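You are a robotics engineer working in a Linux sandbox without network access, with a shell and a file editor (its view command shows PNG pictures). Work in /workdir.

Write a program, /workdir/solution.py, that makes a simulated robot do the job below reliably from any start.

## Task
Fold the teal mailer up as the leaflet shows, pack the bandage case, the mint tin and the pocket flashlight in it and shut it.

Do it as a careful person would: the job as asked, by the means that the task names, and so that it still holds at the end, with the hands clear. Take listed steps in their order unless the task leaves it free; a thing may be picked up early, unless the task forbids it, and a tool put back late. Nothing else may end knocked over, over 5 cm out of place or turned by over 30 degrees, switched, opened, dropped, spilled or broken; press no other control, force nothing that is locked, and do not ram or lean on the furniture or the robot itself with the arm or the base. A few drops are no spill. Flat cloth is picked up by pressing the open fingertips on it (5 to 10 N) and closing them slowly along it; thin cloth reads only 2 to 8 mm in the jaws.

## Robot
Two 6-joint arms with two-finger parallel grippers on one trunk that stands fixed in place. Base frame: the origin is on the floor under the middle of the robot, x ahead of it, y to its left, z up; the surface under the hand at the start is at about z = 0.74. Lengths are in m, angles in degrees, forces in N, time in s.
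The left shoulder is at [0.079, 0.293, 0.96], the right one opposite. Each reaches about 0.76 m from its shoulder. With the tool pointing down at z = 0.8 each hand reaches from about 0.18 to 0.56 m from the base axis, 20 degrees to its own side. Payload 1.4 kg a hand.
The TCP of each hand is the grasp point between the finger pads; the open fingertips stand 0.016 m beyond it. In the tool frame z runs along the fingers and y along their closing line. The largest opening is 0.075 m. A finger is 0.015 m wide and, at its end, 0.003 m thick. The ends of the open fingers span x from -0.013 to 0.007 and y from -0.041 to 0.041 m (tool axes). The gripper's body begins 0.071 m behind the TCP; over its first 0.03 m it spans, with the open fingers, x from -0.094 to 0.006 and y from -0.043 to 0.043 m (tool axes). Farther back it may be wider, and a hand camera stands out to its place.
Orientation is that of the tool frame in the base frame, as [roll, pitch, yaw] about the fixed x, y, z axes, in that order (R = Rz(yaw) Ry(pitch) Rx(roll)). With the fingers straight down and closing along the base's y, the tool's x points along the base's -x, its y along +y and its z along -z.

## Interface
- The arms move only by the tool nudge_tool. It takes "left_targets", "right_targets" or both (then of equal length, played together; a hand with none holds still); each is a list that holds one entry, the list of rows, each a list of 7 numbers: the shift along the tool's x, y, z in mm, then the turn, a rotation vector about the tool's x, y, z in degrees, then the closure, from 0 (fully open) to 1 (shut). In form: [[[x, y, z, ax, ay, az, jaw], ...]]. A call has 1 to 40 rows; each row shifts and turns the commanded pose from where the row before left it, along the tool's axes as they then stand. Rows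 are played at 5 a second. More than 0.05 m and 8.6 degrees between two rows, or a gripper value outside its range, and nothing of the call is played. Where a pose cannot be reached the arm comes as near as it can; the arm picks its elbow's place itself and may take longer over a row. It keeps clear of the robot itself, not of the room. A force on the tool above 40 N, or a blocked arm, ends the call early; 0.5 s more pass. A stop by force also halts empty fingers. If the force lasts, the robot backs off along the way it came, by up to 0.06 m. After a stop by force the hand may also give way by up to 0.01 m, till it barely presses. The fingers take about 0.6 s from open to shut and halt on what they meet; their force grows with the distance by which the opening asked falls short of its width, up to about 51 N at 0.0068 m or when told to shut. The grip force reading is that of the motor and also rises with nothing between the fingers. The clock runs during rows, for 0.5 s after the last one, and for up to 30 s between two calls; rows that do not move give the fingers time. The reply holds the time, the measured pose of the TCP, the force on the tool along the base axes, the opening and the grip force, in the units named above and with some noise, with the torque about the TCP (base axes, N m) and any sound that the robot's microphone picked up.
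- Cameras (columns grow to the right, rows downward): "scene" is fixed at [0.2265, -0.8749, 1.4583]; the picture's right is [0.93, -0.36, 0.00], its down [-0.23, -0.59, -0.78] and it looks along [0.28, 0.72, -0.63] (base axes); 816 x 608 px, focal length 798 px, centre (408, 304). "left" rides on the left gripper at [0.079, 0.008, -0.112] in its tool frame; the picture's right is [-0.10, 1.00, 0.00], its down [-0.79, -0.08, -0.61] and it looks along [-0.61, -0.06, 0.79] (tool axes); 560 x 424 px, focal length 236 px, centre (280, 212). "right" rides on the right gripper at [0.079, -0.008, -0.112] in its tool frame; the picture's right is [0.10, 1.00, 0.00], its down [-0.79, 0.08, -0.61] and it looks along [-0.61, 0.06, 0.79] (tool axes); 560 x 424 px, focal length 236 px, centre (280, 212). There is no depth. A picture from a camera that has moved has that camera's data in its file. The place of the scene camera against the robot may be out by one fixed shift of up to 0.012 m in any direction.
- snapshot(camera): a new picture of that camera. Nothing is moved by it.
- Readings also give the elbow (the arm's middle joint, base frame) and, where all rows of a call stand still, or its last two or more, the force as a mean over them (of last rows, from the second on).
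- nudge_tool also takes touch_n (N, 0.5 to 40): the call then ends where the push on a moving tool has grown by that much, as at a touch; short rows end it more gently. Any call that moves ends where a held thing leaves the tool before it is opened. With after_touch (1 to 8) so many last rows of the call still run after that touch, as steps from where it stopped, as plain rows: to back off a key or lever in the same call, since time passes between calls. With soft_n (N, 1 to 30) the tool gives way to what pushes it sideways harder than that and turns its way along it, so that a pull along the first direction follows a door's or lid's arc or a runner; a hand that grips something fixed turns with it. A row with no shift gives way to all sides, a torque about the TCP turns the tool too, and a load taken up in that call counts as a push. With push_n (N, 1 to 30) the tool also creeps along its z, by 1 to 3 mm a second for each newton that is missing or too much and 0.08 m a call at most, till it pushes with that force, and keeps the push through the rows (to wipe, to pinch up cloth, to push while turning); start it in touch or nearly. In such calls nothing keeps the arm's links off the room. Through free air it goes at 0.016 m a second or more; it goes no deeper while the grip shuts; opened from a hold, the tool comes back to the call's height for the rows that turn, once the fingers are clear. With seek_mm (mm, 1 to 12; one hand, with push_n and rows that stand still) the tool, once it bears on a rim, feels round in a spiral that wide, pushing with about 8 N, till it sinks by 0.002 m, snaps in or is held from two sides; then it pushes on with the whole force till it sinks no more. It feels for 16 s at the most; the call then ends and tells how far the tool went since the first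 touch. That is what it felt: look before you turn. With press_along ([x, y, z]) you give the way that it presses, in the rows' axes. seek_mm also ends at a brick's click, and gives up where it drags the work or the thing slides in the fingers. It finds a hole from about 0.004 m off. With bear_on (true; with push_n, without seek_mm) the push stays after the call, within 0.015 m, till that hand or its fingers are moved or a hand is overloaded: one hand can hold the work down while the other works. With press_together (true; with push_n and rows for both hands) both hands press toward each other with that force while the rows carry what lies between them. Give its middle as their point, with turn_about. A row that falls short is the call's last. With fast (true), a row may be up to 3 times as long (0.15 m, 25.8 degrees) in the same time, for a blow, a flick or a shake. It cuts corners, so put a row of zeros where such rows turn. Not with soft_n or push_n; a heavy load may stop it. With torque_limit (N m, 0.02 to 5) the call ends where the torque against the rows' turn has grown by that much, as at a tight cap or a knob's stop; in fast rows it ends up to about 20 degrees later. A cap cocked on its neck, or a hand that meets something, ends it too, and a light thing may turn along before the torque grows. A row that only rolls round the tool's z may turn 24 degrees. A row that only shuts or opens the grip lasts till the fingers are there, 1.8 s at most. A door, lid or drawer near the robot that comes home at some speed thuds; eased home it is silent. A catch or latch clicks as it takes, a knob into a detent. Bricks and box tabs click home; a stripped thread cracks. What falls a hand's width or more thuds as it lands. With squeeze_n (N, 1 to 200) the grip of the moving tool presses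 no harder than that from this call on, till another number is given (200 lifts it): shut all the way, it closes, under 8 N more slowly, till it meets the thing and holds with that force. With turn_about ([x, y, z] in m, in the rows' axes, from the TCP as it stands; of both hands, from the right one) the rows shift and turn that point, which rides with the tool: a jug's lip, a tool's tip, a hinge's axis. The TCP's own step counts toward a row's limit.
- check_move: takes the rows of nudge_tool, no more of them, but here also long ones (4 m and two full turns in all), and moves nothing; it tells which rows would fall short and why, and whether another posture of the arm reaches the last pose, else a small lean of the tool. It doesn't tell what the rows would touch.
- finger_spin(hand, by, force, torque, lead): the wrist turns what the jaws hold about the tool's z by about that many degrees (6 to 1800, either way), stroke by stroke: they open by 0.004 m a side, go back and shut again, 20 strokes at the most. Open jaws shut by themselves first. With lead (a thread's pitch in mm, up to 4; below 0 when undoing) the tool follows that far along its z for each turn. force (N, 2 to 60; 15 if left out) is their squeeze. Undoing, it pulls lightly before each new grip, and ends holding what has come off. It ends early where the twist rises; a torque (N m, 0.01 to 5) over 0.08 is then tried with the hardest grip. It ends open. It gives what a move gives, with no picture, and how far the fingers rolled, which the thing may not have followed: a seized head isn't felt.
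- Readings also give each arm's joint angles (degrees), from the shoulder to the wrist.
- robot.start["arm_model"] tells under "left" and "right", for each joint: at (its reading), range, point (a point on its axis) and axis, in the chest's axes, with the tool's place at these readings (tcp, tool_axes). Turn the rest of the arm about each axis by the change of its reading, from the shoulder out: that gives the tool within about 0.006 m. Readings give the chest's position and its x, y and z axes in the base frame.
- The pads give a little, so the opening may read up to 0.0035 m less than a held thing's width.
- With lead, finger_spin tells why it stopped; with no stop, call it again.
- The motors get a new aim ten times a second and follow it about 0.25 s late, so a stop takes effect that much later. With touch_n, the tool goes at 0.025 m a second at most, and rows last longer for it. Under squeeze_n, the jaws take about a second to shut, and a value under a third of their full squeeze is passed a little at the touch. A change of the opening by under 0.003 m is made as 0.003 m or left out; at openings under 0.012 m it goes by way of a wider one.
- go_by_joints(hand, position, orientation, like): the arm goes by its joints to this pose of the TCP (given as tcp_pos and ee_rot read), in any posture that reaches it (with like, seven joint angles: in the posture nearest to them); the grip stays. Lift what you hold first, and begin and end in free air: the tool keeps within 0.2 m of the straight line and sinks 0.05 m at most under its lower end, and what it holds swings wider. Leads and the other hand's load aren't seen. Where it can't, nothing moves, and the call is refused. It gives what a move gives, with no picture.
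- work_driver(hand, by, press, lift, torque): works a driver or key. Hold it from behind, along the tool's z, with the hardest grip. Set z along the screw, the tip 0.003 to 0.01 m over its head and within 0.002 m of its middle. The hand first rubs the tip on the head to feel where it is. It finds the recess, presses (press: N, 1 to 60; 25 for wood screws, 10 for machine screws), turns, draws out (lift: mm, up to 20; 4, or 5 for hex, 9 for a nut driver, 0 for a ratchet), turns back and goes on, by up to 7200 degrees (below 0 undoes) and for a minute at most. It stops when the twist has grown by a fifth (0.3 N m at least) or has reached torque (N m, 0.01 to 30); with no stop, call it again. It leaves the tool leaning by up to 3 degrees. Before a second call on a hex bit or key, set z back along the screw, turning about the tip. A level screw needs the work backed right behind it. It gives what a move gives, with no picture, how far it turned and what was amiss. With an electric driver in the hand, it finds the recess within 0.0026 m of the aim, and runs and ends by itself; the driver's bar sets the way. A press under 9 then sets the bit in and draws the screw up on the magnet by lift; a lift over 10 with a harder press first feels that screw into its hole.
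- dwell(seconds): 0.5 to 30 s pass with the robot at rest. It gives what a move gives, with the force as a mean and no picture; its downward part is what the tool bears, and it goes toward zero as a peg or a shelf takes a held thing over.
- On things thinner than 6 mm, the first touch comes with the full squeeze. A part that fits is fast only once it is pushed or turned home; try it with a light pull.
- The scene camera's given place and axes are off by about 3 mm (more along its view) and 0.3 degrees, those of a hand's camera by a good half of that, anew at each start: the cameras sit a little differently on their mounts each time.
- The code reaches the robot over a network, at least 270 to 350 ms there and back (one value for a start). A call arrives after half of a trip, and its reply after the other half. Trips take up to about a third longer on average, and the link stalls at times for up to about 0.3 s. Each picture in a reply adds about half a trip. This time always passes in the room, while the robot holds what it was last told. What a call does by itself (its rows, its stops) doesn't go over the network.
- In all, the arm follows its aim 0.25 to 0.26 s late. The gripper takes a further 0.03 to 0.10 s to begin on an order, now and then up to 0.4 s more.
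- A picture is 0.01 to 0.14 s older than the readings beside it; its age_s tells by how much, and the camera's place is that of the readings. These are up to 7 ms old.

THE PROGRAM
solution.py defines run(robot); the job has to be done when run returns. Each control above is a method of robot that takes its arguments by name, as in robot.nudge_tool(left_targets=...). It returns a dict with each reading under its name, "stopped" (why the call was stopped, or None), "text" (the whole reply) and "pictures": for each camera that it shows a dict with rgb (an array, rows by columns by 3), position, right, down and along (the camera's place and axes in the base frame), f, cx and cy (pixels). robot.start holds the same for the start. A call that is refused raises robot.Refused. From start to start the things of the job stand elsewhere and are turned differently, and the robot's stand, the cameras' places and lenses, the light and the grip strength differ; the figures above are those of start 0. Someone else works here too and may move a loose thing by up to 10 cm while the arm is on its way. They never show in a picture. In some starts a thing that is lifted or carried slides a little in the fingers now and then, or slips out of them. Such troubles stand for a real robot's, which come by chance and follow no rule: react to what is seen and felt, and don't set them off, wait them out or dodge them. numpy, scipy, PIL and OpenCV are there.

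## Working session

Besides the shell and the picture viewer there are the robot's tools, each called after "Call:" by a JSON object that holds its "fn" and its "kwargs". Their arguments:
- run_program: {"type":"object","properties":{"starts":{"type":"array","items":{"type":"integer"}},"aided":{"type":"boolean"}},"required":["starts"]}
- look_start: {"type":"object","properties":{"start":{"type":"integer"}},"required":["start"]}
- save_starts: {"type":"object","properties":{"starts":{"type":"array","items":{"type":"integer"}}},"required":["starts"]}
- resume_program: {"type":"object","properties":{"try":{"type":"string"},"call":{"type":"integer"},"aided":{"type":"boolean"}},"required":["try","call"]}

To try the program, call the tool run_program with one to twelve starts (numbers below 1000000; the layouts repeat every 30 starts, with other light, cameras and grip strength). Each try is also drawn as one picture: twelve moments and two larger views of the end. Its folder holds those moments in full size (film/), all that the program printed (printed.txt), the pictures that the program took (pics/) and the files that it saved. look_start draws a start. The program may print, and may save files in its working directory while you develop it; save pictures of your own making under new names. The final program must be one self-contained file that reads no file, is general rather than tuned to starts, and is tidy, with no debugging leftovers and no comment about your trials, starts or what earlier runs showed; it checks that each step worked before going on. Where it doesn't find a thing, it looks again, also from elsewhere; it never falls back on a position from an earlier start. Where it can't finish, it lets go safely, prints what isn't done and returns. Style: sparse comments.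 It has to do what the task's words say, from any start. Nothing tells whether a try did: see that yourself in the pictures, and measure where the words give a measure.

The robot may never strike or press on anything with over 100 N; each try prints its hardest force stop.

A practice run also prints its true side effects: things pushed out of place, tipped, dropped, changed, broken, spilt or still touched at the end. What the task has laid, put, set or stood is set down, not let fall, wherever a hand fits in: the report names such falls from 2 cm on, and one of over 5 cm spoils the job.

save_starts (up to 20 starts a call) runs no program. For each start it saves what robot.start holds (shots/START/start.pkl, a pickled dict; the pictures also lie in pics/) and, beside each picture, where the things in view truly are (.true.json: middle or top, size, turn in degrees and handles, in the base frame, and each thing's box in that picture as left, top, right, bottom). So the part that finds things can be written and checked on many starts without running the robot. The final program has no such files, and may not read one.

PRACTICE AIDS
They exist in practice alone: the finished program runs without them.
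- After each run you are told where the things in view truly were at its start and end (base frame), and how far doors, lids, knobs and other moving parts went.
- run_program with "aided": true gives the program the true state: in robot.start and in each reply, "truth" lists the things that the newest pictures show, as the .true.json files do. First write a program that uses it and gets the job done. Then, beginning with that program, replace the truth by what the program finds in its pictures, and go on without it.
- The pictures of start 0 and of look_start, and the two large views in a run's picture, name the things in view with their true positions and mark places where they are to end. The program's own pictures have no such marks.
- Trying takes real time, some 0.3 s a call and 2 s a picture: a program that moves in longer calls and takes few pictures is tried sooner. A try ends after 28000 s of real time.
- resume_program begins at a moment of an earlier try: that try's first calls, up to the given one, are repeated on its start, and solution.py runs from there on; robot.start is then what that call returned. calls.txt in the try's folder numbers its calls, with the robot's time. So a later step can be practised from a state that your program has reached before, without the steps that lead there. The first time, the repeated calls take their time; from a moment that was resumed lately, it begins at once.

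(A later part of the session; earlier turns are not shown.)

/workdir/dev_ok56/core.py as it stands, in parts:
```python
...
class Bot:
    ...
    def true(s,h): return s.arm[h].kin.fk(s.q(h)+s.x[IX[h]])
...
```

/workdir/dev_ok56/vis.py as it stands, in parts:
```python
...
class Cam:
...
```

```bash
cd /workdir; cat dev/job.py; cat solution.py; cat tmp/lg
```

```text
from core import *
def lean(fwd=0,inward=0):
    """finger direction: tipped away from the robot and toward the box's middle"""
    return unit([-np.tan(np.radians(inward)),np.tan(np.radians(fwd)),-1])
def turned(a): return V(-sind(a),cosd(a),0)
def ray(a): return V(cosd(a),sind(a))
def swung(a): return V(-sind(a),cosd(a))
def corner(l): return V(61.5,72.3)+119.4*swung(l)
DOWN=np.diag([-1.,1,-1])
class Job(Bot):
    held={}
    def park(s,*hands):
        w={}
        for h in hands:
            g=s.arm[h].goal
            w[h]=[g.but(UP*max(0,TABLE+130-g.p[2]),F=(0,0,0)),Goal(V(330,230*-SIDE[h],920),Rz(20*SIDE[h])@DOWN,0)]
        s.move(w,step=45)
    def drag(s,target):
        for i in range(3):
            b=s.x[IX['box']].copy();d=target-b
            if np.abs(d[:2]).max()<8 and abs(d[2])<3: return
            def P(h,z,F=(0,0,0)): return s.at(h,(140,0,z),lean(0,10),turned(20),F=F)
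            s.move({h:[P(h,80),P(h,20)] for h in HANDS},step=45)
            s.move({h:[P(h,T),P(h,T,-5*UP)] for h in HANDS},step=10)
            w={h:[] for h in HANDS}
            for u in np.linspace(0,1,6):
                s.x[IX['box']]=b+d*u
                for h in HANDS: w[h].append(P(h,T,-5*UP))
            for h in HANDS:
                v=np.gradient([g.tip() for g in w[h]],axis=0)
                w[h]=[g.but(F=g.F+3.3*e/(np.linalg.norm(e)+.5)) for g,e in zip(w[h],v)]
            s.move(w,step=15,turn=4);s.log([s.tipat(h).round(1).tolist() for h in HANDS],[s.force(h).tolist() for h in HANDS])
            s.move({h:[P(h,T),P(h,20),P(h,70)] for h in HANDS},step=20)
            s.doubt('box',(8,8,3));s.look(*HANDS,radii=(30,20,12,8,5,3,3),tag='drag');s.log(s.ang())
    def hold(s,h,x,y,force=18,plate=20,fwd=5,inward=25):
        k=dict(along=lean(fwd,inward),plate=turned(plate))
        s.held={**s.held,h:s.at(h,(x,y,T),F=(0,0,-force),**k)}
        return [s.at(h,(x,y,90),**k),s.at(h,(x,y,T+10),**k),s.at(h,(x,y,T),**k),s.held[h]]
    def release(s,h,up=90):
        g=s.arm[h].goal.but(F=(0,0,0));s.held={k:v for k,v in s.held.items() if k!=h};return [g,g.but(UP*up)]
    def work(s,h,way,brace=.5,**kw):
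        """one hand works while the other, pressing the card down, takes up its sideways push"""
        g=OTHER[h];held=s.held[g];hw=[];ww=[]
        for w in way:
            F=w.F*V(1,1,0);f=np.linalg.norm(F);line=unit((held.tip()-w.tip())*V(1,1,0))
            if F@line>.75*f>0: F=F+.7*(line*f*f/(F@line)-F)
            ww.append(w.but(F=F+w.F*UP));hw.append(held.but(F=held.F*UP-F*brace))
        return s.move({h:ww,g:hw},**kw)
    def flap(s,h,hinge,out,plate,skew):
        """finger poses in the plane square to a crease, and a reading of where the finger is in it"""
        hinge,out=V(*hinge,0),V(*out,0)
        def P(r,z,F=(0,0),t=.22,jaw=0,u=0): return s.at(h,hinge+out*r+UP*z,unit(-UP-out*t+V(*skew)),turned(plate+u),jaw,out,out*F[0]+UP*F[1])
        def where(t=''):
            d=s.tipat(h)*V(SIDE[h],1,1)-hinge;r,a=np.hypot(d@out,d[2]),np.degrees(np.arctan2(d[2],d@out));s.log('  ',t,'r,a',V(r,a),s.ang());return r,a
        return P,where
    def lift(s,h,hinge,out,L,plate,skew=(0,0,0),stiff=1.2,name='',top=65,ease=((15,50),(1,.45))):
        P,where=s.flap(h,hinge,out,plate,skew);push=4.5+1.3*stiff
        def A(a): return P(*(ray(a)*(L-2)-V(0,1)),-ray(a)*push*np.interp(a,*ease)+ray(a+90)*(stiff+.5)*min(a/12,1))
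        s.move({h:[P(L+8,80)]},step=45)
        for attempt in range(4):
            s.move({h:[P(L+8,12)]});s.look('scene',h,tag=name)
            s.move({h:[P(L+7,5)]});s.settle(h,tol=2.5)
            s.work(h,[P(L+7,0),P(L+7,0,(0,-5)),P(L+7,0,(0,-5)),P(L,0,(-push,-5))],step=4,hold=2)
            r,a=where('push')
            if r>L-14:
                s.work(h,[P(L,0,(-push,-2))]+[A(a) for a in (0,2,4,6,9,12,16,21,27,34,42,50,58,66,74,82,90) if a<=top+1],step=50,hold=1);r,a=where('lift')
            ok=r>L-14 and a>top/2
            s.work(h,[s.arm[h].goal.but(F=(0,0,0)),P(L*cosd(a*.45)+10,L*sind(a*.45)+12) if ok else P(L+12,12)]+[P(L*cosd(a*.45)+10,L+70)]*(top>70));s.doubt('box',(3,3,1.5))
            if ok: return True
    def sweep(s,h,hinge,out,L,plate,skew=(0,0,0),stiff=1.2,top=180,swing=0):
        P,where=s.flap(h,hinge,out,plate,skew);r=L-19
        def E(u): return P((L-14)*(1-u),6+(r-6)*u,V(.1*u-1.6,(1-u)*.7*(u>0))*stiff,.45,.45)
        def A(a,f=1): return P(*(ray(a)*r+V(0,(a-90)/90*2*T)),ray(a+90)*f*stiff*(1.1+a/250),.45-.3*(a-90)/90,.45,swing*min(1,(a-90)/45))
        s.move({h:[P(L+10,L*.6,t=.45,jaw=.45),P(L+8,6,t=.45,jaw=.45)]})
        steps=np.linspace(90,top,6)[1:]
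        s.work(h,[E(u) for u in (0,.25,.5,.75,1)]+[A(a) for a in steps]+[A(180,1+2.2/stiff)]*(top==180),step=15,hold=2);where('flat')
        s.work(h,[A(a,(a-90)/120) for a in steps[-2::-1]]+[P(*ray(top*.5)*r,t=.45,jaw=.45),P(r*cosd(top*.5)+20,L+25,t=.45,jaw=.45)],step=25);s.doubt('box',(3,3,1.5));where('free')
    def front(s):
        s.move({'left':s.hold('left',0,37,20,plate=55,inward=36,fwd=-12)})
        k=('right',(35,-61.5),(0,-1),70.5,90,(-.3,0,0),3.5)
        s.lift(*k,name='front');s.sweep(*k,top=180,swing=25);s.doubt('front',5,84);s.doubt('fearR',8,-36);s.doubt('fearL',8,-36)
        s.move({'left':s.release('left')})
    def back_ear(s,h):
        g=OTHER[h];n='bear'+h[0].upper()
        s.move({g:s.hold(g,45,35,15)})
        k=(h,(99.8,92),(1,0),58.2,0,(0,.15,0))
        s.lift(*k,name=n);s.sweep(*k);s.doubt(n,5,92)
        s.move({g:s.release(g)})
    def front_ear(s,h):
        g=OTHER[h];n='fear'+h[0].upper()
        s.move({g:s.hold(g,45,10,12,plate=20,inward=28)})
        def P(b,v=50,jaw=1):
            a=s.x[IX['front']];up,inn=V(0,-cosd(a),sind(a)),V(0,sind(a),cosd(a));e=V(1,0,0)*cosd(b)+inn*sind(b)
            return s.at(h,V(99.8,-61.5,T/2)+up*v+e*37,-up,e if b>10 else V(1,0,0)*cosd(10)+inn*sind(10),jaw)
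        b=s.x[IX[n]];s.move({h:[P(b,130,.3),P(b,90,.3)]},step=45);s.look('scene',h,tag=n);b=s.x[IX[n]]
        s.move({h:[P(b,85,.3),P(b,52,.3),P(b/2,50,.6),P(8,50,.7),P(8)]},hold=2);s.log('  pinched',s.tipat(h),s.opening(h),s.last[h+'_gripper_force'],s.ang())
        s.move({h:[P(b) for b in range(8,177,8)]},turn=8.2,hold=1);s.log('  swept',s.tipat(h),s.opening(h),s.ang())
        s.move({h:[P(b) for b in range(160,87,-8)]+[P(88,jaw=.7),P(88,110,.7)]},turn=8.2);s.doubt(n,5,90);s.doubt('front',3);s.log('  free',s.ang())
        s.move({g:s.release(g)})
    def eargrip(s,h,B,lag,ear,jaw=1,out=0,F=(0,0,0)):
        """the fingers on both faces of a back ear, with the wall at B and the tool's tilt lag degrees behind it"""
        v,n=V(0,cosd(B),sind(B)),V(0,-sind(B),cosd(B));u=V(1,0,0)*cosd(ear)+n*sind(ear);d=u*cosd(lag)+v*sind(lag)
        return s.at(h,V(99.8,61.5,T/2)+v*np.interp(lag,(0,50),(34,37))+u*np.interp(lag,(0,50),(27,35))+d*out,-d,v,jaw,F=F)
    def take_ear(s,h,lag):
        n='bear'+h[0].upper()
        def E(jaw,out=0): return s.eargrip(h,s.x[IX['back']],lag,s.x[IX[n]],jaw,out)
        g=s.eargrip(h,s.x[IX['back']],lag-6,s.x[IX[n]],.42,65)
        s.move({h:[g.but(V(-20,0,50)),g]},step=40);s.look('scene',h,tag=n)
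        s.move({h:[E(.42,35),E(.42)]});s.settle(h)
        s.move({h:[E(1)]},hold=3,squeeze_n=200);s.log('  pinch',s.true(h)[0]-s.arm[h].goal.p,s.opening(h),s.last[h+'_gripper_force'],s.ang())
        return s.x[IX[n]]
    def leave_ear(s,h):
        g=s.arm[h].goal.but(F=(0,0,0))
        s.move({h:[g,g.but(jaw=.55),g.but(jaw=.55),g.but(-60*g.R[:,2],.55)]});s.doubt('bear'+h[0].upper(),2);s.log('  left',s.ang())
    def swing(s,h,lag,top,ear0,ear1):
        B=np.linspace(s.x[IX['back']],top,7)
        s.move({h:[s.eargrip(h,b,lag,e,F=(0,0,-3)) for b,e in zip(B,np.interp(range(7),(0,3),(ear0,ear1)))]},hold=1,turn=5);s.log('  swung',s.ang())
        p,R=s.true(h);s.x[IX['box']][:2]+=(p+16*R[:,2]-s.arm[h].goal.tip())[:2];s.doubt('box',(3,3,2));s.doubt('back',3,top);s.doubt('bear'+h[0].upper(),3,ear1)
    def back(s):
        e=s.take_ear('left',-7);s.swing('left',-7,50,e,76)
        e=s.take_ear('right',45);s.leave_ear('left');s.swing('right',45,94,e,e)
        e=s.take_ear('left',50);s.leave_ear('right')
        s.steady(e)
    def steady(s,e):
        s.held={'left':s.eargrip('left',85,50,e,F=-9*UP)}
        s.move({'left':[s.held['left']]},hold=1);s.doubt('box',(5,5,3));s.doubt('back',3,87);s.log('  held',s.ang())
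    def strip(s,h):
        g=OTHER[h];n=h[0].upper()
        s.move({g:s.hold(g,10,5,15)})
        s.lift(h,(177,5),(1,0),74,0,(0,.2,0),1.9,name='strip'+n,top=82)
        s.doubt('top'+n,12,25);s.doubt('inner'+n,8,15)
        s.move({g:s.release(g)});s.park(*HANDS)
    def rollway(s,h,a0,bend0,t=40):
        H,C=V(103.2,T/2),V(99,73)
        def I(p,tilt,gap,F=(0,0)): return s.at(h,(p[0],18,p[1]),(-sind(tilt)*cosd(t),sind(t),-cosd(tilt)*cosd(t)),(0,1,0),1-gap/75,(-1,0,0),(F[0],0,F[1]))
        def between(p,q,F): d=q-p;return I(p,np.degrees(np.arctan2(-d[1],d[0])),np.linalg.norm(d),F)
        def face(a,bend,r): return H+76*ray(a)+r*ray(a+bend)-3*ray(a+bend+90)
        edge=face(a0,bend0,74);low=face(a0,62,30)
        w=[I(edge+(25,60),35,8),I(edge+(22,10),45,8),I(V(max(edge[0],low[0])+10,low[1]),45,8)]
        for u in np.linspace(0,1,9):
            a=a0+(90-a0)*u;r=30+6*u;bend=62+8*u;p=face(a,bend,r);F=ray(a+bend+75)*(2+1.5*u)
            w.append(I(p,45,8+50*min(1,1.5*u),F) if u<1 else between(p,V(105,60),F))
        for f,r,z in ((178,38,57),(195,42,48),(210,45,40),(225,46,33),(240,46,29),(255,46,27)):
            w.append(between(C+V(0,3)*(f<200)+ray(f)*r-ray(f+90)*3,V(104.5,z),V(-3,-3.5*(f<245))))
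        return w,I
    def close(s,h,debug=False):
        n=h[0].upper()
        def way(): return s.rollway(h,s.x[IX['outer'+n]],s.x[IX['top'+n]]+s.x[IX['inner'+n]])
        w,I=way()
        s.move({h:[s.arm[h].goal.but(UP*50),I((200,150),20,10),w[0]]},step=40);s.look('scene',h,tag='close')
        w,I=way()
        s.move({h:w[1:3]},step=20);s.log('  behind',s.tipat(h),s.ang())
        for u in [w[3:12],w[12:15],w[15:]] if debug else [w[3:]]:
            s.work(h,u,step=12,hold=1);s.log('  in',s.tipat(h),s.tipat(h)-s.box()[1].T@(u[-1].tip()-s.box()[0]),s.opening(h),s.ang())
        s.check('pre'+n);s.seat(h)
    def seat(s,h,plan=((22,0),(28,0),(28,16),(32,16),(32,16),(32,0),(34,0),(34,0))):
        n=h[0].upper();s.clicks=0
        def S(z,gap,F=0): return s.at(h,(100,-36,z),lean(40),(0,1,0),1-gap/75,F=(0,0,-F),depth=-71)
        def say(t): s.log('  ',t,s.tipat(h),s.opening(h),s.last[h+'_gripper_force'],s.force(h),s.ang())
        s.move({h:[S(92,0)]},hold=3,squeeze_n=9);say('a')
        F=14;s.move({h:[S(79,0,F)]},hold=3);say('b')
        for want,gap in plan:
            if s.clicks>=2: break
            F+=want-s.force(h)[2];s.move({h:[S(79,gap,F)]},hold=4,squeeze_n=6);say(f'c{gap}')
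        s.held={**s.held,h:S(76,0,10)};s.move({h:[s.held[h]]},squeeze_n=25)
        for k in('outer','top','inner'): s.doubt(k+n,1,90)
        for k in('fear','bear'): s.doubt(k+n,.5,90)
        s.doubt('front',1.5,87)
    def unseat(s,h,deep=True):
        g=s.arm[h].goal;f=g.but(F=(0,0,0),jaw=.55);s.held={k:v for k,v in s.held.items() if k!=h}
        return ([g.but(jaw=.55)]*2 if deep else [g.but(F=(0,0,0))]*2)+[f,f,f.but(s.box()[1]@V(0,-.15,1)*(TABLE+125-f.p[2]))]
    def wallgrip(s,h,jaw=1,up=0,F=(0,0,0)): return s.at(h,V(100,-27,56+up),lean(42),(0,1,0),jaw,F=F)
    def take_wall(s,h):
        s.move({h:[s.wallgrip(h,.5,110),s.wallgrip(h,.5,60)]},step=45);s.look('scene',h,tag='wall')
        s.move({h:[s.wallgrip(h,.5,35),s.wallgrip(h,.5)]});s.settle(h,tol=2.5)
        s.move({h:[s.wallgrip(h)]},hold=2,squeeze_n=40);s.log('  wall',s.tipat(h),s.opening(h),s.force(h),s.ang())
    def bear(s,h):
        s.held={**s.held,h:s.wallgrip(h,F=-10*UP)};s.move({h:[s.held[h]]})
    def carry(s,h,target):
        b=s.x[IX['box']].copy();d=V(*target)-b;w=[];pull=s.box()[1].T@V(*d[:2],0);pull*=2/(np.linalg.norm(pull)+5)
        for u in np.linspace(0,1,5): s.x[IX['box']]=b+d*u;w.append(s.wallgrip(h,F=pull*(u<1)))
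        s.move({h:w},step=20,turn=4,hold=1);s.doubt('box',(6,6,3));s.look('scene',h,radii=(24,16,10,6,4,3,3),tag='carry');s.log(s.ang())
    def follow(s,h,way,n=2,gain=.15,most=4,tol=7,**kw):
        """along a way on which the card resists, making up for the lag as it shows"""
        extra=np.zeros(3)
        for i in range(0,len(way),n):
            part=way[i:i+n]
            for again in range(3):
                part=[g.but(F=g.F+extra) for g in part]
                s.work(h,part,hold=1,**kw) if OTHER[h] in s.held else s.move({h:part},hold=1,**kw)
                g=way[min(i+n,len(way))-1];p,R=s.true(h);e=g.tip()-p-R@g.pt
                s.log('  follow',s.tipat(h),s.box()[1].T@e,s.opening(h),s.ang())
                extra=extra*.8+gain*e;extra*=min(1,most/(np.linalg.norm(extra)+1e-9));part=[g]
                if np.linalg.norm(e)<tol: break
    def wingway(s,h,dip=20):
        lid=s.x[IX['lid']]+s.x[IX['back']]-90;Y=61.5-53*sind(lid)
        def W(x,y,gap,F=(0,0),z=125): return s.at(h,(x,y,z),(-cosd(dip),0,-sind(dip)),(0,0,1),1-gap/75,(0,-1,0),(F[0],F[1],0))
        def A(b,r=45):
            e,n=ray(-b),ray(90-b);load=min(1,b/15);p=V(92.2,Y-9*load*max(0,cosd(b)))+r*e+n*(1.3+3*max(0,cosd(b)))
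            return W(*p,np.interp(b,(0,60,110),(12,55,55)) if b<110 else Y+np.interp(b,(110,140),(8,1.3))-p[1],-n*3*V(1,b<100)*load)
        go=[W(180,Y+22,12,z=180),W(155,Y+22,12),W(137,Y+16,12)]+[A(b) for b in range(0,166,15)]
        return go,W(48,Y-3.7,0),[A(150),A(135),W(72,Y-45,56),W(150,Y-45,56),W(175,Y-45,56,z=190)]
    def wing(s,h):
        n='wing'+h[0].upper();go,flat,back=s.wingway(h)
        s.move({h:[s.arm[h].goal.but(UP*30),go[0]]},step=45);s.look('scene',h,tag=n)
        go,flat,back=s.wingway(h)
        s.move({h:go[1:4]});s.follow(h,go[4:12],step=15)
        s.work(h,go[12:]+[flat],hold=3,step=15,squeeze_n=30);s.log('  flat',s.tipat(h),s.opening(h),s.ang())
        s.work(h,back);s.log('  free',s.ang());s.doubt(n,4,92);s.doubt('lid',4)
    def press_wall(s,h):
        def P(z,F=0,t=8): return s.at(h,(98,22,74+z),lean(5,31),turned(-8),F=F*lean(0,t))
        s.move({h:[P(60).but(s.box()[1]@V(30*SIDE[h],0,0)),P(25)]},step=45);s.look('scene',h,tag='rim')
        s.move({h:[P(8)]});s.settle(h,tol=1.5,n=3);s.log('  over',s.tipat(h))
        s.held={**s.held,h:P(0,17)};s.move({h:[P(0),P(-1,3,25),P(0,7,20),s.held[h]]},step=5,hold=1);s.log('  rim',s.tipat(h),s.force(h),s.ang())
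        if s.tipat(h)[2]<58: raise Short('off the rim')
    def lidangle(s): return s.x[IX['lid']]+s.x[IX['back']]-90
    def tuck(s,h):
        def G(l,t,jaw=1,out=0,tilt=None):
            tilt=l+t if tilt is None else tilt
            return s.at(h,(30,*(corner(l)+45*swung(l+t)+out*swung(tilt))),(0,*-swung(tilt)),(-1,0,0),jaw)
        l,t=s.lidangle(),s.x[IX['tuck']];a=max(30,l+t)
        s.move({h:[s.arm[h].goal.but(UP*40),G(l,t,.3,50,a).but(s.box()[1]@V(130*SIDE[h],-60,0)),G(l,t,.3,50,a)]},step=45);s.look('scene',h,tag='tuck')
        l,t=s.lidangle(),s.x[IX['tuck']];a=max(30,l+t);l1=l+(a-l-t)*.4
        s.move({h:[G(l,t,.3,25,a),G(l,t,.3,0,a)]});s.settle(h,tol=2.5)
        s.move({h:[G(l1,a-l1,.75),G(l1,a-l1)]},hold=3,squeeze_n=200);s.log('  pinch',s.tipat(h),s.opening(h),s.ang())
        s.move({h:[G(l1+(-18-l1)*u,a-l1+(112-a+l1)*u) for u in np.linspace(0,1,9)]},hold=1,turn=6);s.log('  swung',s.tipat(h),s.opening(h),s.ang())
        s.move({h:[G(-8,88),G(0,60),G(0,60,.6),G(0,60,.6),G(0,60,.6,40)]});s.log('  free',s.ang());s.doubt('tuck',6,60);s.doubt('lid',5,0)
    def lidway(s,h,l0,t0,r=41):
        def ontuck(l,t,off=0): return corner(l)+r*swung(l+t)+(T/2+off)*swung(l+t-90)
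        def onlid(l,off=0): return corner(l)-22*swung(l)+(T/2+off)*swung(l-90)
        def G(p,tilt,gap,F=(0,0),finger=-1): return s.at(h,(20,*p),lean(tilt),(-1,0,0),1-gap/75,(0,finger,0),(0,*F))
        def both(l,t):
            tilt=max(30,l-8);p=ontuck(l,t);c=ray(tilt);n=swung(l-90)
            gap=(corner(l)-p)@c+T if tilt>l else (onlid(l)-p)@n/(c@n)
            return G(p,tilt,gap,2*swung(l+90)-4*swung(l))
        l1=max(l0+8,21);come=[G(ontuck(l0,t0,45),30,70),G(ontuck(l0,t0,8),30,70)]
        bend=[G(ontuck(l0+(l1-l0)*u,t0+(116-t0)*u,1),30,70,-4.5*min(1,2*u)*unit(swung(l0)+swung(l1+t0-90+u*40))) for u in np.linspace(0,1,7)]
        ride=[both(l,116) for l in np.linspace(l1,53,6)]+[both(60,114),both(66,110)]
        home=[G(onlid(l),a,gap,F*swung(l+90),1) for l,a,gap,F in((66,42,42,2.5),(67,28,48,3),(72,26,66,4),(80,26,72,5),(90,26,72,7),(90,26,72,11))]
        return come,bend,ride,home,[G(onlid(90),26,72,finger=1),G(onlid(90,80),26,72,finger=1)]
    def shut(s,h):
        def way(): return s.lidway(h,s.lidangle(),s.x[IX['tuck']])
        s.move({h:[s.arm[h].goal.but(UP*30),way()[0][0]]},step=45);s.look('scene',h,tag='shut')
        come,bend,ride,home,off=way()
        s.move({h:come});s.follow(h,bend[1:],n=2,step=12,tol=7);s.follow(h,ride,n=2,step=12,tol=9,gain=.1)
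        for u in(home[:2],home[2:4],home[4:]): s.work(h,u,step=12,hold=2);s.log('  home',s.tipat(h),s.force(h),s.ang())
        s.move({h:off,OTHER[h]:s.release(OTHER[h],60)});s.log('  free',s.ang());s.doubt('lid',2,90);s.doubt('tuck',1,90)
import sys; sys.path.insert(0,'/workdir/dev')
from job import *
def run(robot):
    s=Job(robot);s.restore('/workdir/runs/055_start30/ck_tuck.pkl')
    s.shut('right');s.park(*HANDS);s.look('scene',*HANDS,tag='end');s.log(s.ang());robot.dwell(seconds=10)
#!/bin/bash
d=$(ls -d /workdir/runs/${2:-}*|tail -1); cat $d/log.txt | cut -c1-260 | sed -E '/settle/d' | sed -E "$1"
```

```bash
cd /workdir; cat tmp/top.py tmp/sheet.py tmp/geo.py; ls shots/0 shots/0/pics; python3 -c "
import json
d=json.load(open('shots/0/pics/000_scene.true.json'))
for t in d['things']:
    if not t['name'].startswith('teal mailer '): print(t)
"; ls runs/056_start30; tail -3 runs/056_start30/calls.txt
```

```text
import sys; sys.path.insert(0,'/workdir/dev')
import pickle,numpy as np,cv2
from vis import *
ims=[]
xs=np.arange(950,100,-3.);ys=np.arange(450,-600,-3.)
G=np.stack([*np.meshgrid(xs,ys,indexing='ij'),np.full((len(xs),len(ys)),740.)],-1)
for k in range(30):
    c=Cam(pickle.load(open(f'shots/{k}/start.pkl','rb'))['pictures']['scene'])
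    u,d=project(c,c.R,c.p,G);im=cv2.remap(c.rgb,u[...,0].astype('f4'),u[...,1].astype('f4'),cv2.INTER_LINEAR)
    for x in range(200,901,100): im[int((950-x)/3),::3]=(255,255,0) if x!=600 else (255,0,0)
    for y in range(-500,401,100): im[::3,int((450-y)/3)]=(255,255,0) if y else (255,0,0)
    cv2.putText(im,str(k),(3,16),0,.6,(255,0,0),2);ims.append(im)
cv2.imwrite('tmp/a.png',np.vstack([np.hstack(ims[i:i+6]) for i in range(0,30,6)])[...,::-1])
import sys,glob,os
from PIL import Image,ImageDraw
# usage: sheet.py [run] cols scale crop(x0,y0,x1,y1 or -) names...
a=sys.argv[1:]
d=sorted(glob.glob('/workdir/runs/*'))[-1]
if a[0].startswith('r'): d=glob.glob('/workdir/runs/%03d_*'%int(a.pop(0)[1:]))[0]
cols=int(a[0]);sc=float(a[1]);crop=None if a[2]=='-' else tuple(map(int,a[2].split(',')))
fs=[]
for n in a[3:]: fs+=sorted(glob.glob(f'{d}/pics/*{n}*.png')) or sorted(glob.glob(f'{d}/{n}*.png'))
ims=[]
for f in fs:
    im=Image.open(f).convert('RGB')
    if crop: im=im.crop(crop)
    im=im.resize((int(im.width*sc),int(im.height*sc)),Image.LANCZOS); ImageDraw.Draw(im).text((3,3),os.path.basename(f),fill=(255,255,0)); ims.append(im)
w=max(i.width for i in ims);h=max(i.height for i in ims)
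W=Image.new('RGB',(w*cols,h*((len(ims)+cols-1)//cols)))
for k,i in enumerate(ims): W.paste(i,(k%cols*w,k//cols*h))
W.save('/workdir/tmp/a.png')
import sys; sys.path.insert(0,'/workdir/dev'); sys.path.insert(0,'/workdir/tmp')
from job import *
from off import offline
from scipy.spatial import cKDTree
def boxpts(x,y,z,d=5):
    g=np.stack(np.meshgrid(*[np.linspace(a,b,max(2,int((b-a)/d)+1)) for a,b in(x,y,z)],indexing='ij'),-1)
    m=np.ones(g.shape[:3],bool);m[1:-1,1:-1,1:-1]=False;return g[m]
def capsule(a,b,r,d=7):
    L=np.linalg.norm(b-a);e=(b-a)/max(L,1e-6);u=unit(np.cross(e,[.3,.5,.81]));v=np.cross(e,u)
    return np.array([a+e*t+r*(u*np.cos(p)+v*np.sin(p)) for t in np.linspace(0,L,int(L/d)+2) for p in np.linspace(0,6.28,int(6.28*r/d),endpoint=False)])
def parts(jaw):
    F=[]
    for z in np.arange(16,-66,-2.5):
        x0=np.interp(-z,[-16,-6,8,30,52],[-4,-13,-25,-50,-94]);t=np.interp(-z,[-16,10,60],[2.5,6,24])
        for x in np.linspace(x0,6,int((6-x0)/3)+2): F+=[(x,(1-jaw)*37.5,z),(x,(1-jaw)*37.5+t,z)]
    F=np.array(F)
    return {'f+':F,'f-':F*[1,-1,1],'body':np.vstack([boxpts((-94,6),(-43,43),(-95,-71)),capsule(V(-45,0,-95),V(-45,0,-200),30),boxpts((-115,-15),(-30,30),(-205,-150),8)]),
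      'cam':np.vstack([boxpts((76,100),(-18,18),(-133,-109)),capsule(V(-15,0,-121),V(80,0,-121),5,4)])}
def hand(s,h,g,arm=True):
    D={k:v@g.R.T+g.p for k,v in parts(g.jaw).items()}
    q,e=s.arm[h].kin.ik(g.p,g.R,s.arm[h].q+s.x[IX[h]],clip=False);P=s.arm[h].kin.fk(q,True)[3];lim=s.arm[h].kin.lim
    D['arm']=np.vstack([capsule(P[2],P[3],35,10),capsule(P[3],P[4],35,10)])
    return D,q,e,min((q-lim[:,0]).min(),(lim[:,1]-q).min())
def card(s,ang):
    o,B=s.box();F=frames(ang);out={}
    for k,m in MODEL.items():
        P=np.array(m[3],np.float32);lo,hi=P.min(0),P.max(0)
        G=np.stack(np.meshgrid(*[np.linspace(a,b,int((b-a)/3)+2) for a,b in zip(lo,hi)]),-1).reshape(-1,2)
        G=G[[cv2.pointPolygonTest(P,tuple(map(float,p)),True)>=-.01 for p in G]]
        out[k]=(np.c_[G,np.full(len(G),T/2)]@F[k][0].T+F[k][1])@B.T+o
    return out
def near(A,Bs,lim):
    r=[]
    for kb,b in Bs.items():
        t=cKDTree(b)
        for ka,a in A.items():
            d=t.query(a,distance_upper_bound=lim)[0].min()
            if d<lim: r.append((d,f'{ka}/{kb} {d:.0f}'))
    return ', '.join(x for _,x in sorted(r))
def report(s,goals,ang=None,lim=15,name='',skip=()):
    H={};t=name
    for h,g in goals.items():
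        H[h],q,e,m=hand(s,h,g);A=np.vstack(list(H[h].values()));B=np.vstack([H[h][k] for k in('body','cam','arm')])
        t+=f' | {h[0]} m{m:.0f}'+(f' UNREACH{e:.0f}' if e>1 else '')+f' x{A[A[:,2]<910][:,0].min(initial=999):.0f} z{B[:,2].min()-TABLE:.0f}'
        if ang is not None: t+=' '+near(H[h],{k:v for k,v in card(s,ang).items() if k not in skip},lim)
    if len(H)>1: t+=' | hands '+near(H['left'],H['right'],30)
    print(t);return H
def picture(s,H,ang,path='tmp/a.png'):
    o,B=s.box();ims=[]
    for ax in((0,1,2),(0,2,1),(1,2,0)):
        im=np.full((420,480,3),255,np.uint8);pts=[];col=[]
        for k,v in card(s,ang).items(): pts.append(v);col+=[(160,150+hash(k)%80,40)]*len(v)
        for h,D in H.items():
            for k,v in D.items(): pts.append(v);col+=[((200,60,60) if h=='left' else (60,60,200)) if k!='arm' else (170,170,170)]*len(v)
        P=(np.vstack(pts)-o)@B
        for i in np.argsort(P[:,ax[2]]*(-1 if ax[2]==1 else 1)): cv2.circle(im,(int(240+P[i,ax[0]]*.85),int((240 if ax[1]==1 else 400)-P[i,ax[1]]*.85)),1,col[i],-1)
        ims.append(im)
    cv2.imwrite(path,np.hstack(ims))
shots/0:
pics
start.pkl

shots/0/pics:
000_left.json
000_left.png
000_left.true.json
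000_right.json
000_right.png
000_right.true.json
000_scene.json
000_scene.png
000_scene.true.json
{'name': 'teal mailer', 'centre': [0.404, -0.029, 0.741], 'size': [0.206, 0.123, 0.003], 'yaw': -96.0, 'tilt': 0, 'foot_top_z': [0.74, 0.743], 'box': [259, 261, 371, 368]}
{'name': 'bandage case', 'centre': [0.353, 0.295, 0.748], 'size': [0.085, 0.052, 0.016], 'yaw': 60.0, 'tilt': 0, 'foot_top_z': [0.74, 0.756], 'box': [207, 182, 234, 216]}
{'name': 'mint tin', 'centre': [0.558, 0.266, 0.748], 'size': [0.06, 0.042, 0.016], 'yaw': 144.0, 'tilt': 0, 'foot_top_z': [0.74, 0.756], 'box': [333, 173, 372, 196]}
{'name': 'pocket flashlight', 'centre': [0.424, -0.342, 0.748], 'size': [0.076, 0.028, 0.016], 'yaw': -22.0, 'tilt': 0, 'foot_top_z': [0.74, 0.756], 'box': [368, 456, 437, 484]}
calls.txt
film
film.png
log.txt
pics
printed.txt
solution.py
v227_shut.png
v243_end.png
242 470.6 s snapshot
243 471.2 s snapshot
244 482.5 s dwell
```

View /workdir/start0/pics/000_scene.png

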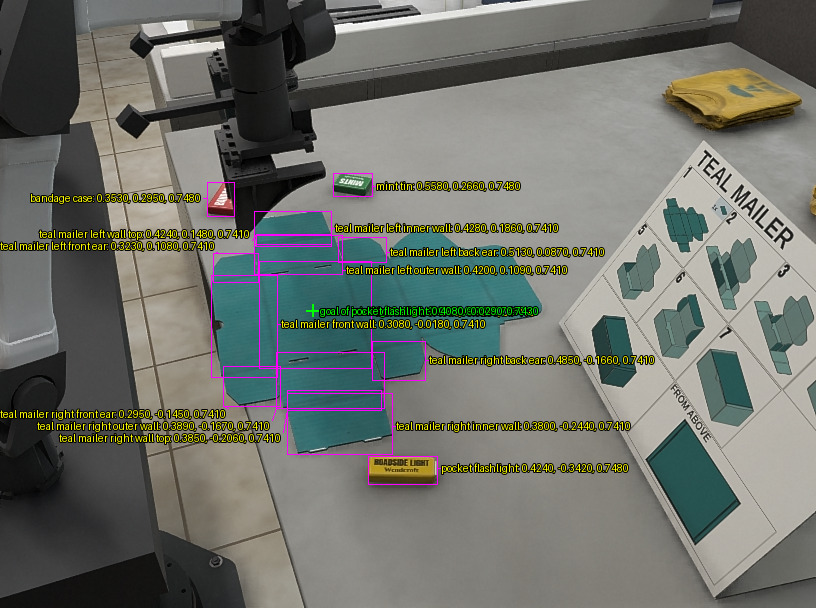

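```bash
cd /workdir; python3 tmp/top.py; ls tmp; python3 -c "
import pickle
d=pickle.load(open('shots/0/start.pkl','rb'));print([k for k in d]);print({k:(v if k!='rgb' else v.shape) for k,v in d['pictures']['scene'].items()})"
```

```text
a.png
cal1.pkl
cal1.py
cal2.py
geo.py
gv.py
gv2.py
job_hook.py
lg
m0.png
m12.png
m18.png
m24.png
m6.png
mont.py
off.py
reach.py
rec.py
rect.py
sheet.py
stiff.py
stiff2.py
t1.py
t2.py
t3.py
t4.py
top.py
['stopped', 'text', 'time_s', 'left_tcp_pos', 'left_ee_rot', 'left_contact_force', 'left_wrist_torque', 'left_opening', 'left_gripper_force', 'left_joint angles', 'left_elbow', 'right_tcp_pos', 'right_ee_rot', 'right_contact_force', 'right_wrist_torque', 'right_opening', 'right_gripper_force', 'right_joint angles', 'right_elbow', 'chest position', 'chest axes', 'pictures', 'arm_model']
{'position': array([ 0.2265, -0.8749,  1.4583]), 'right': array([ 0.9344, -0.3563,  0.    ]), 'down': array([-0.2251, -0.5903, -0.7752]), 'along': array([ 0.2762,  0.7243, -0.6317]), 'f': 798.0, 'cx': 408.0, 'cy': 304.0, 'age_s': 0.023, 'rgb': (608, 816, 3)}
```

View /workdir/tmp/a.png

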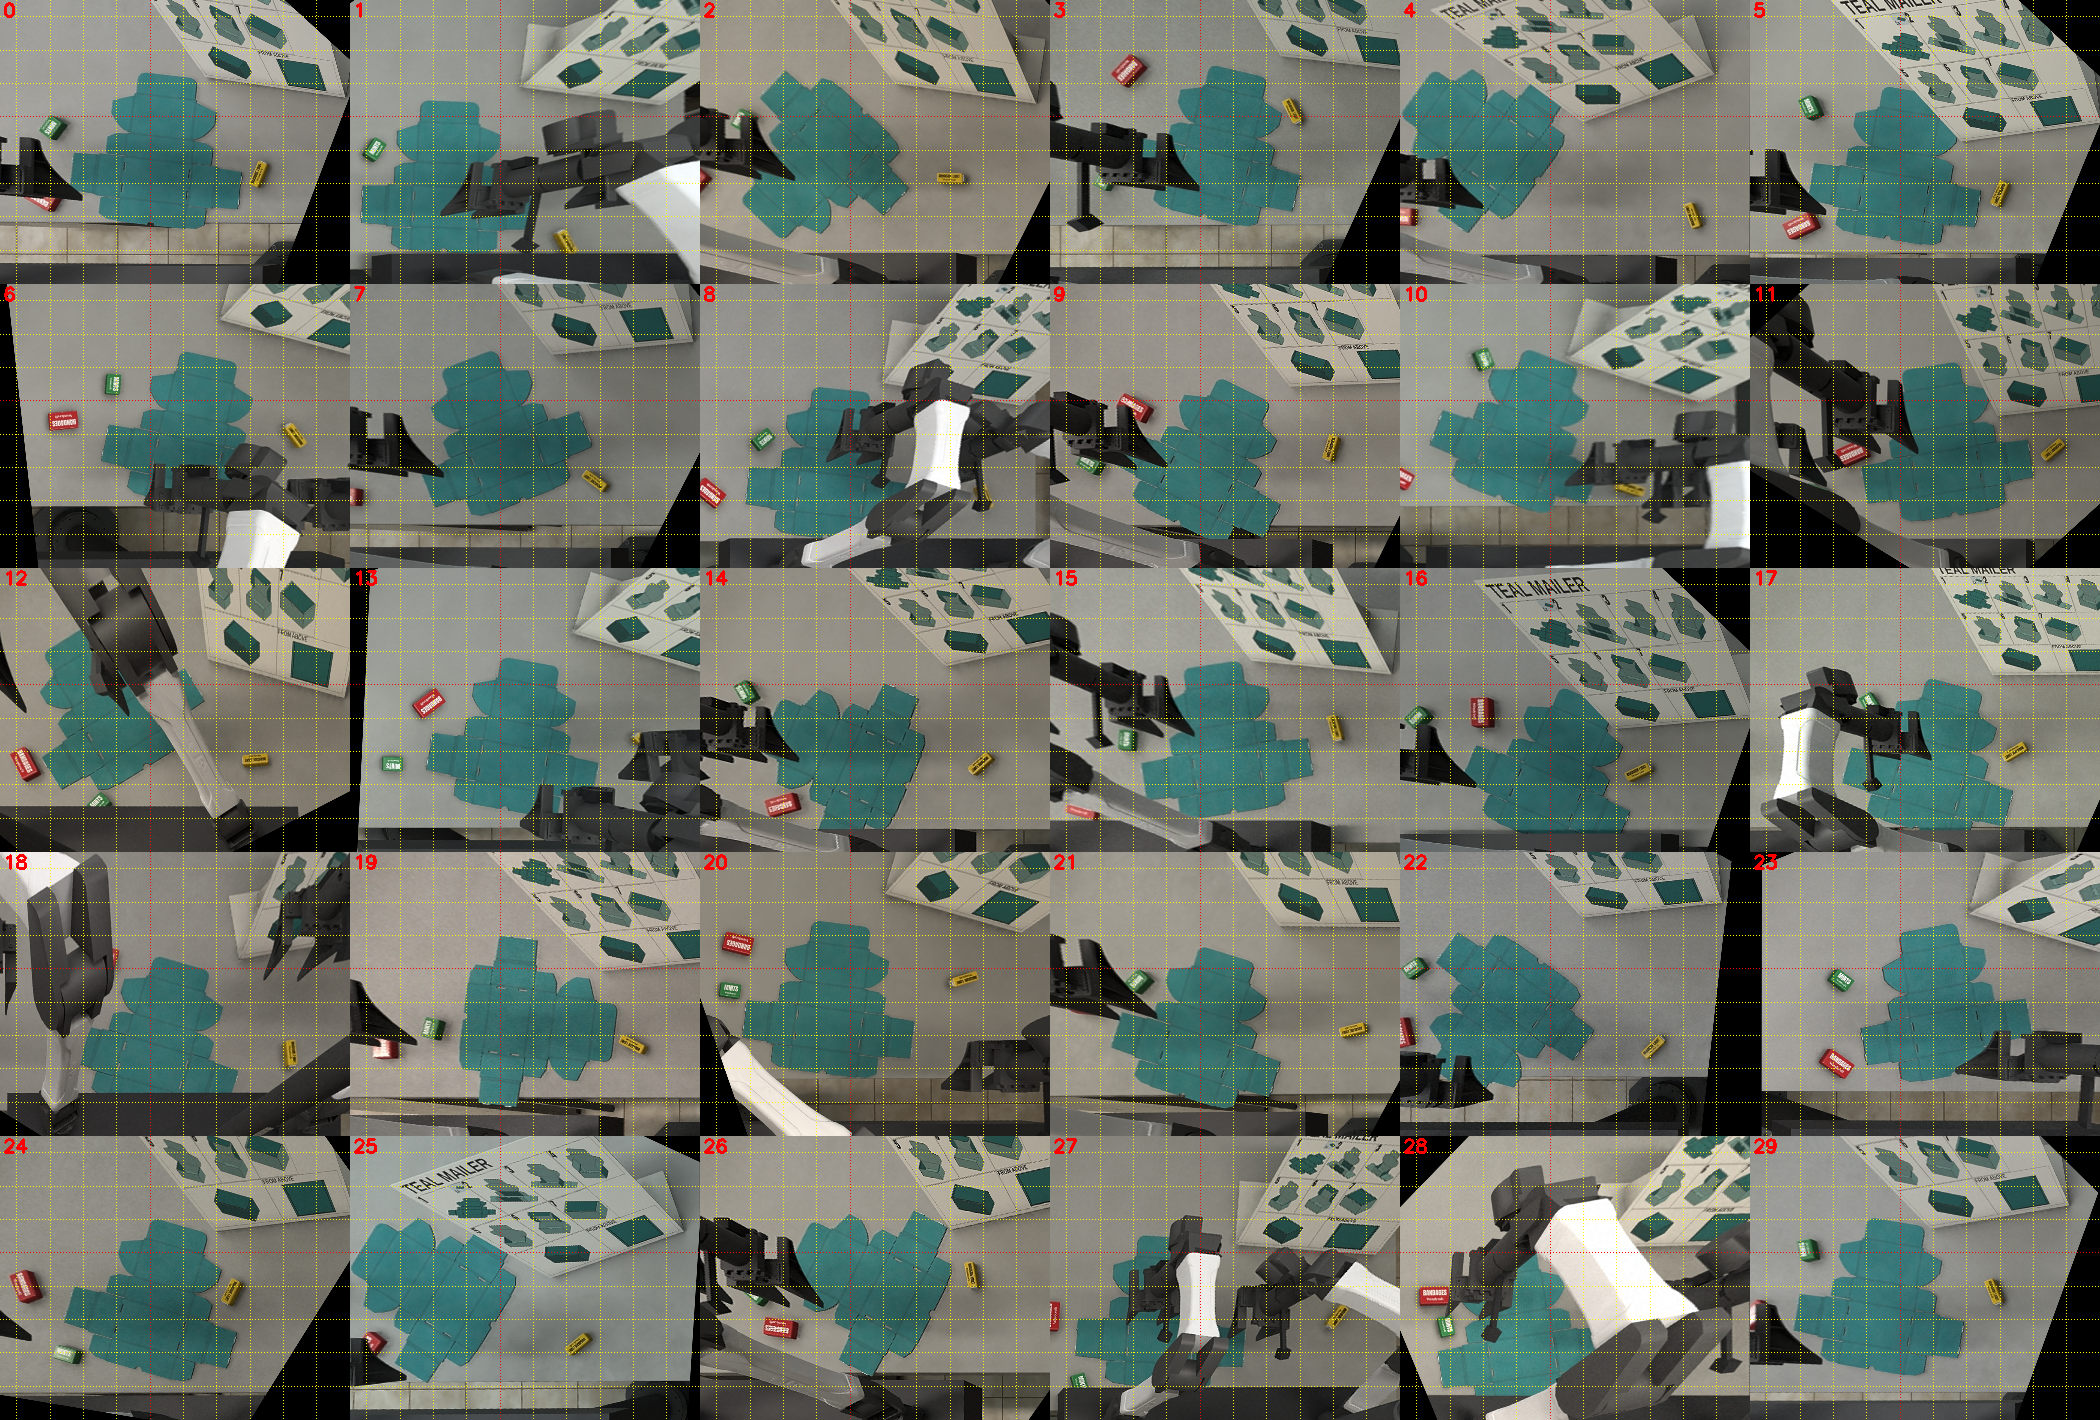

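```bash
cd /workdir; cat tmp/off.py; cat > tmp/t1.py <<'E'
import sys; sys.path.insert(0,'/workdir/dev')
import pickle,json,numpy as np,glob
from vis import *
for k in range(30):
    st=pickle.load(open(f'shots/{k}/start.pkl','rb'));p=st['pictures']['scene']
    Tr={}
    for f in glob.glob(f'shots/{k}/pics/*.true.json'): Tr.update({t['name']:t for t in json.load(open(f))['things']})
    f=lambda n:'%4.0f,%4.0f,%4.0f'%(Tr[n]['centre'][0]*1000,Tr[n]['centre'][1]*1000,Tr[n]['yaw']) if n in Tr else '      -       '
    print('%2d'%k,(p['position']*100).round().astype(int),int(p['f']),'|',' | '.join(f(n) for n in('teal mailer','bandage case','mint tin','pocket flashlight')))
print(json.dumps(st['arm_model']['left']))
E
python3 tmp/t1.py
```

```text
import sys,pickle; sys.path.insert(0,'/workdir/dev')
from job import *
def offline(ck):
    s=Job.__new__(Job);s.restore(ck);return s
if __name__=='__main__':
  s=offline('runs/022_start30/ck_bears.pkl')
  for x,y,f,pl,inw,br,fwd in [(55,25,22,70,30,7,5),(0,20,22,50,46,0,5),(0,20,22,50,46,7,5),(20,5,22,80,32,7,5),(45,35,15,20,25,0,5),(0,20,18,50,40,7,5),(0,20,18,50,40,7,-10),(0,20,18,50,40,7,20)]:
    g=s.hold('left',x,y,f,plate=pl,inward=inw,fwd=fwd)[-1];g=g.but(F=g.F+V(-br,0,0))
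    p,R=s.command('left',g);p0,R0=s.command('left',g.but(F=(0,0,0)))
    k=s.arm['left'].kin;q=k.ik(p,R)[0];q0=k.ik(p0,R0)[0]
    print((x,y,f,pl,inw,br,fwd),(p-p0).round(),np.linalg.norm(p-p0).round(),np.linalg.norm(logR(R0.T@R)).round(),(q-q0).round(1),q0.round())
 0 [ 23 -87 146] 798 |  404, -29, -96 |  353, 295,  60 |  558, 266, 144 |  424,-342, -22
 1 [  8 118 170] 835 |  314, 168, -92 |  294, 521, -12 |  484, 387, -33 |  208,-180,  30
 2 [   3 -110  161] 835 |  509,  31,  46 |  391, 438, 139 |  570, 286, -32 |  401,-323, -91
 3 [ 25 -88 152] 721 |  431, -43,-103 |  736, 201, 137 |  416, 267, 153 |  615,-283,-153
 4 [   4 -147  192] 835 |  481, 141, -36 |  294, 435,  87 |  379, 452,  98 |  297,-439,  20
 5 [ 16 -86 148] 809 |  352,   7, -99 |  259, 272, 116 |  608, 246,-155 |  355,-313, 157
 6 [ 44  52 164] 602 |  418,-100,-102 |  536, 272,  95 |  644, 124, 175 |  492,-415,  37
 7 [ 16 -90 147] 720 |  424, -33, -69 |  312, 435,  86 |  419, 291,  43 |  359,-303,  53
 8 [-13 111 217] 835 |  320,  70, -96 |  322, 436,  51 |  483, 277, 130 |  311,-382,  20
 9 [  -2 -119  168] 835 |  353,  18,-116 |  576, 198,-120 |  409, 326,-120 |  458,-388, 163
10 [ 21 184 229] 835 |  427, 116,-111 |  370, 473,-119 |  718, 216,  22 |  330,-221,-108
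11 [  5 -73 161] 835 |  380,-153, -81 |  432, 120, 114 |  314, 229,-112 |  440,-470, 130
12 [-25 -46 153] 717 |  463,  92, -58 |  353, 376,-152 |  234, 157, -46 |  365,-304,  95
13 [ 43  60 157] 594 |  365, -40,-100 |  551, 211, 127 |  372, 320,  88 |  433,-426,  49
14 [  -4 -155  201] 835 |  365, -61, -24 |  253, 180, 106 |  587, 286,  30 |  373,-407, 131
15 [ -14 -140  193] 835 |  349, -78, -81 |  231, 338,-106 |  432, 210, 176 |  467,-408,-164
16 [ 11 -89 145] 718 |  285,   2,-113 |  529, 183,-178 |  514, 372, 134 |  351,-283, -65
17 [   8 -100  198] 835 |  301, -85,-105 |  503, 219,-159 |  547,  80,-148 |  403,-350, 120
18 [-30  38 162] 660 |  314,   5,-106 |  613, 145, -18 |  484, 246, -55 |  341,-399,-174
19 [   6 -126  162] 835 |  457, -34, 174 |  385, 316,-177 |  431, 176, -14 |  385,-413,  63
20 [ 28  71 165] 725 |  428,  69, -97 |  682, 339,  76 |  543, 363, -99 |  572,-325, 107
21 [ 10 -97 140] 655 |  351,  13,-108 |  498, 325,  83 |  567, 172, 135 |  416,-468, 104
22 [ 41 -78 157] 677 |  521, 108,  54 |  412, 437,-167 |  603, 397, -55 |  370,-310, -46
23 [ 44 102 157] 835 |  410,-129, -80 |  315, 206,-125 |  563, 194,-127 |  377,-427,  14
24 [ 13 -90 142] 819 |  375,  -1,-106 |  493, 357,-158 |  292, 233,-107 |  476,-250, 154
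25 [  34 -115  164] 835 |  471, 130, -32 |  335, 376, -39 |  501, 490,  14 |  341,-243, 129
26 [ -15 -113  171] 835 |  466,-126, -27 |  359, 204,  82 |  460, 274,  49 |  514,-369,-170
27 [-27  84 228] 835 |  332, 111, -94 |  409, 441,  -3 |  207, 355,-165 |  403,-412, 143
28 [  6  65 156] 666 |  294,  88, -81 |  474, 358, -89 |  384, 322,-167 |  302,-263,  -6
29 [ 24 -83 143] 709 |  380,  60,-100 |  413, 421, -52 |  604, 262,  12 |  477,-294,-158
{"at": [-43.97, 4.12, 0.0, 99.71, 76.1, 90.47, -43.88], "range": [[-148.0, 173.0], [-88.0, 118.0], [0.0, 0.0], [2.0, 175.0], [-88.0, 88.0], [2.0, 178.0], [-118.0, 118.0]], "point": [[0.06, 0.3, -0.0409], [0.0744, 0.3139, 0.0], [0.0744, 0.3139, 0.0], [0.0881, 0.3271, 0.2633], [0.2696, 0.5022, 0.263], [0.2981, 0.5297, 0.1891], [0.2695, 0.5025, 0.1537]], "axis": [[0.0, 0.0, -1.0], [-0.6943, 0.7197, 0.0], [0.0, 0.0, 0.0], [-0.6943, 0.7197, 0.0], [-0.6943, 0.7197, 0.0], [0.7197, 0.6943, 0.0011], [0.0048, -0.0066, 1.0]], "slides": [false, false, false, false, false, false, false], "tcp": [0.2248, 0.5033, 0.0229], "tool_axes": [[-1.0, -0.0017, 0.0048], [-0.0016, 1.0, 0.0066], [-0.0048, 0.0066, -1.0]]}
```

```bash
cd /workdir; cat > tmp/t1.py <<'E'
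import sys; sys.path.insert(0,'/workdir/dev')
import pickle,json,numpy as np,glob
from vis import *
rows=[]
for k in range(30):
    st=pickle.load(open(f'shots/{k}/start.pkl','rb'))
    for n in('scene','left','right'):
        c=Cam(st['pictures'][n]);im=c.rgb.reshape(-1,3).astype(float);l=im.mean(1);sat=(im.max(1)-im.min(1))/(l+10)
        m=(l>70)&(sat<.3);g=np.median(im[m],0)
        t=im[(c.teal.ravel()>.35)&(l>45)];t=np.median(t,0) if len(t)>50 else np.full(3,np.nan)
        d=np.median(l[l<60]) if (l<60).any() else 0
        rows.append([*g,g[0]/g[1],g[2]/g[1],*(t/g),d/g.mean()])
rows=np.array(rows);np.set_printoptions(precision=2,suppress=True,linewidth=150)
for i in range(3): print(np.nanpercentile(rows[i::3],[0,10,50,90,100],axis=0))
# item colours
for name in('bandage case','mint tin','pocket flashlight'):
    out=[]
    for k in range(30):
        st=pickle.load(open(f'shots/{k}/start.pkl','rb'))
        for n in('scene','left','right'):
            c=Cam(st['pictures'][n]);im=c.rgb.reshape(-1,3).astype(float);l=im.mean(1);sat=(im.max(1)-im.min(1))/(l+10);g=np.median(im[(l>70)&(sat<.3)],0)
            for t in json.load(open(f'shots/{k}/pics/000_{n}.true.json'))['things']:
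                if t['name']==name:
                    x0,y0,x1,y1=t['box'];P=c.rgb[y0:y1,x0:x1].reshape(-1,3)/g;s=(P.max(1)-P.min(1))/(P.mean(1)+.1);P=P[s>.45]
                    if len(P)>30: 
                        q=np.median(P,0);h=cv2.cvtColor(np.float32(P[None]),cv2.COLOR_RGB2HSV)[0];h[:,0]=(h[:,0]+60)%360-60;out.append([*q,*np.median(h,0)])
    print(name,len(out));print(np.percentile(out,[0,10,50,90,100],axis=0))
E
python3 tmp/t1.py
```

```text
[[119.   117.   109.     0.96   0.9    0.35   0.73   0.77   0.25]
 [127.2  122.6  115.8    0.99   0.91   0.36   0.74   0.78   0.26]
 [136.5  134.5  124.     1.02   0.93   0.38   0.79   0.83   0.29]
 [146.2  147.2  139.5    1.04   0.96   0.41   0.84   0.89   0.32]
 [165.   159.   148.     1.05   0.97   0.42   0.87   0.95   0.34]]
[[117.   112.   104.     0.94   0.9    0.33   0.69   0.73   0.23]
 [134.   131.   122.     0.96   0.92   0.35   0.72   0.75   0.24]
 [145.5  144.   137.     1.01   0.95   0.37   0.77   0.81   0.26]
 [164.1  162.1  154.1    1.04   0.97   0.4    0.83   0.87   0.28]
 [185.   192.   185.     1.07   1.01   0.43   0.88   0.93   0.28]]
[[112.   108.    94.     0.94   0.87   0.37   0.77   0.8    0.23]
 [120.8  121.6  114.7    0.97   0.91   0.38   0.79   0.82   0.24]
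 [132.   133.   125.5    1.     0.95   0.41   0.85   0.89   0.26]
 [145.   143.1  135.2    1.03   0.97   0.44   0.89   0.95   0.28]
 [154.   155.   145.     1.12   0.98   0.45   0.92   0.97   0.3 ]]Traceback (most recent call last):
  File "/workdir/tmp/t1.py", line 24, in <module>
    x0,y0,x1,y1=t['box'];P=c.rgb[y0:y1,x0:x1].reshape(-1,3)/g;s=(P.max(1)-P.min(1))/(P.mean(1)+.1);P=P[s>.45]
                ~^^^^^^^
KeyError: 'box'
```

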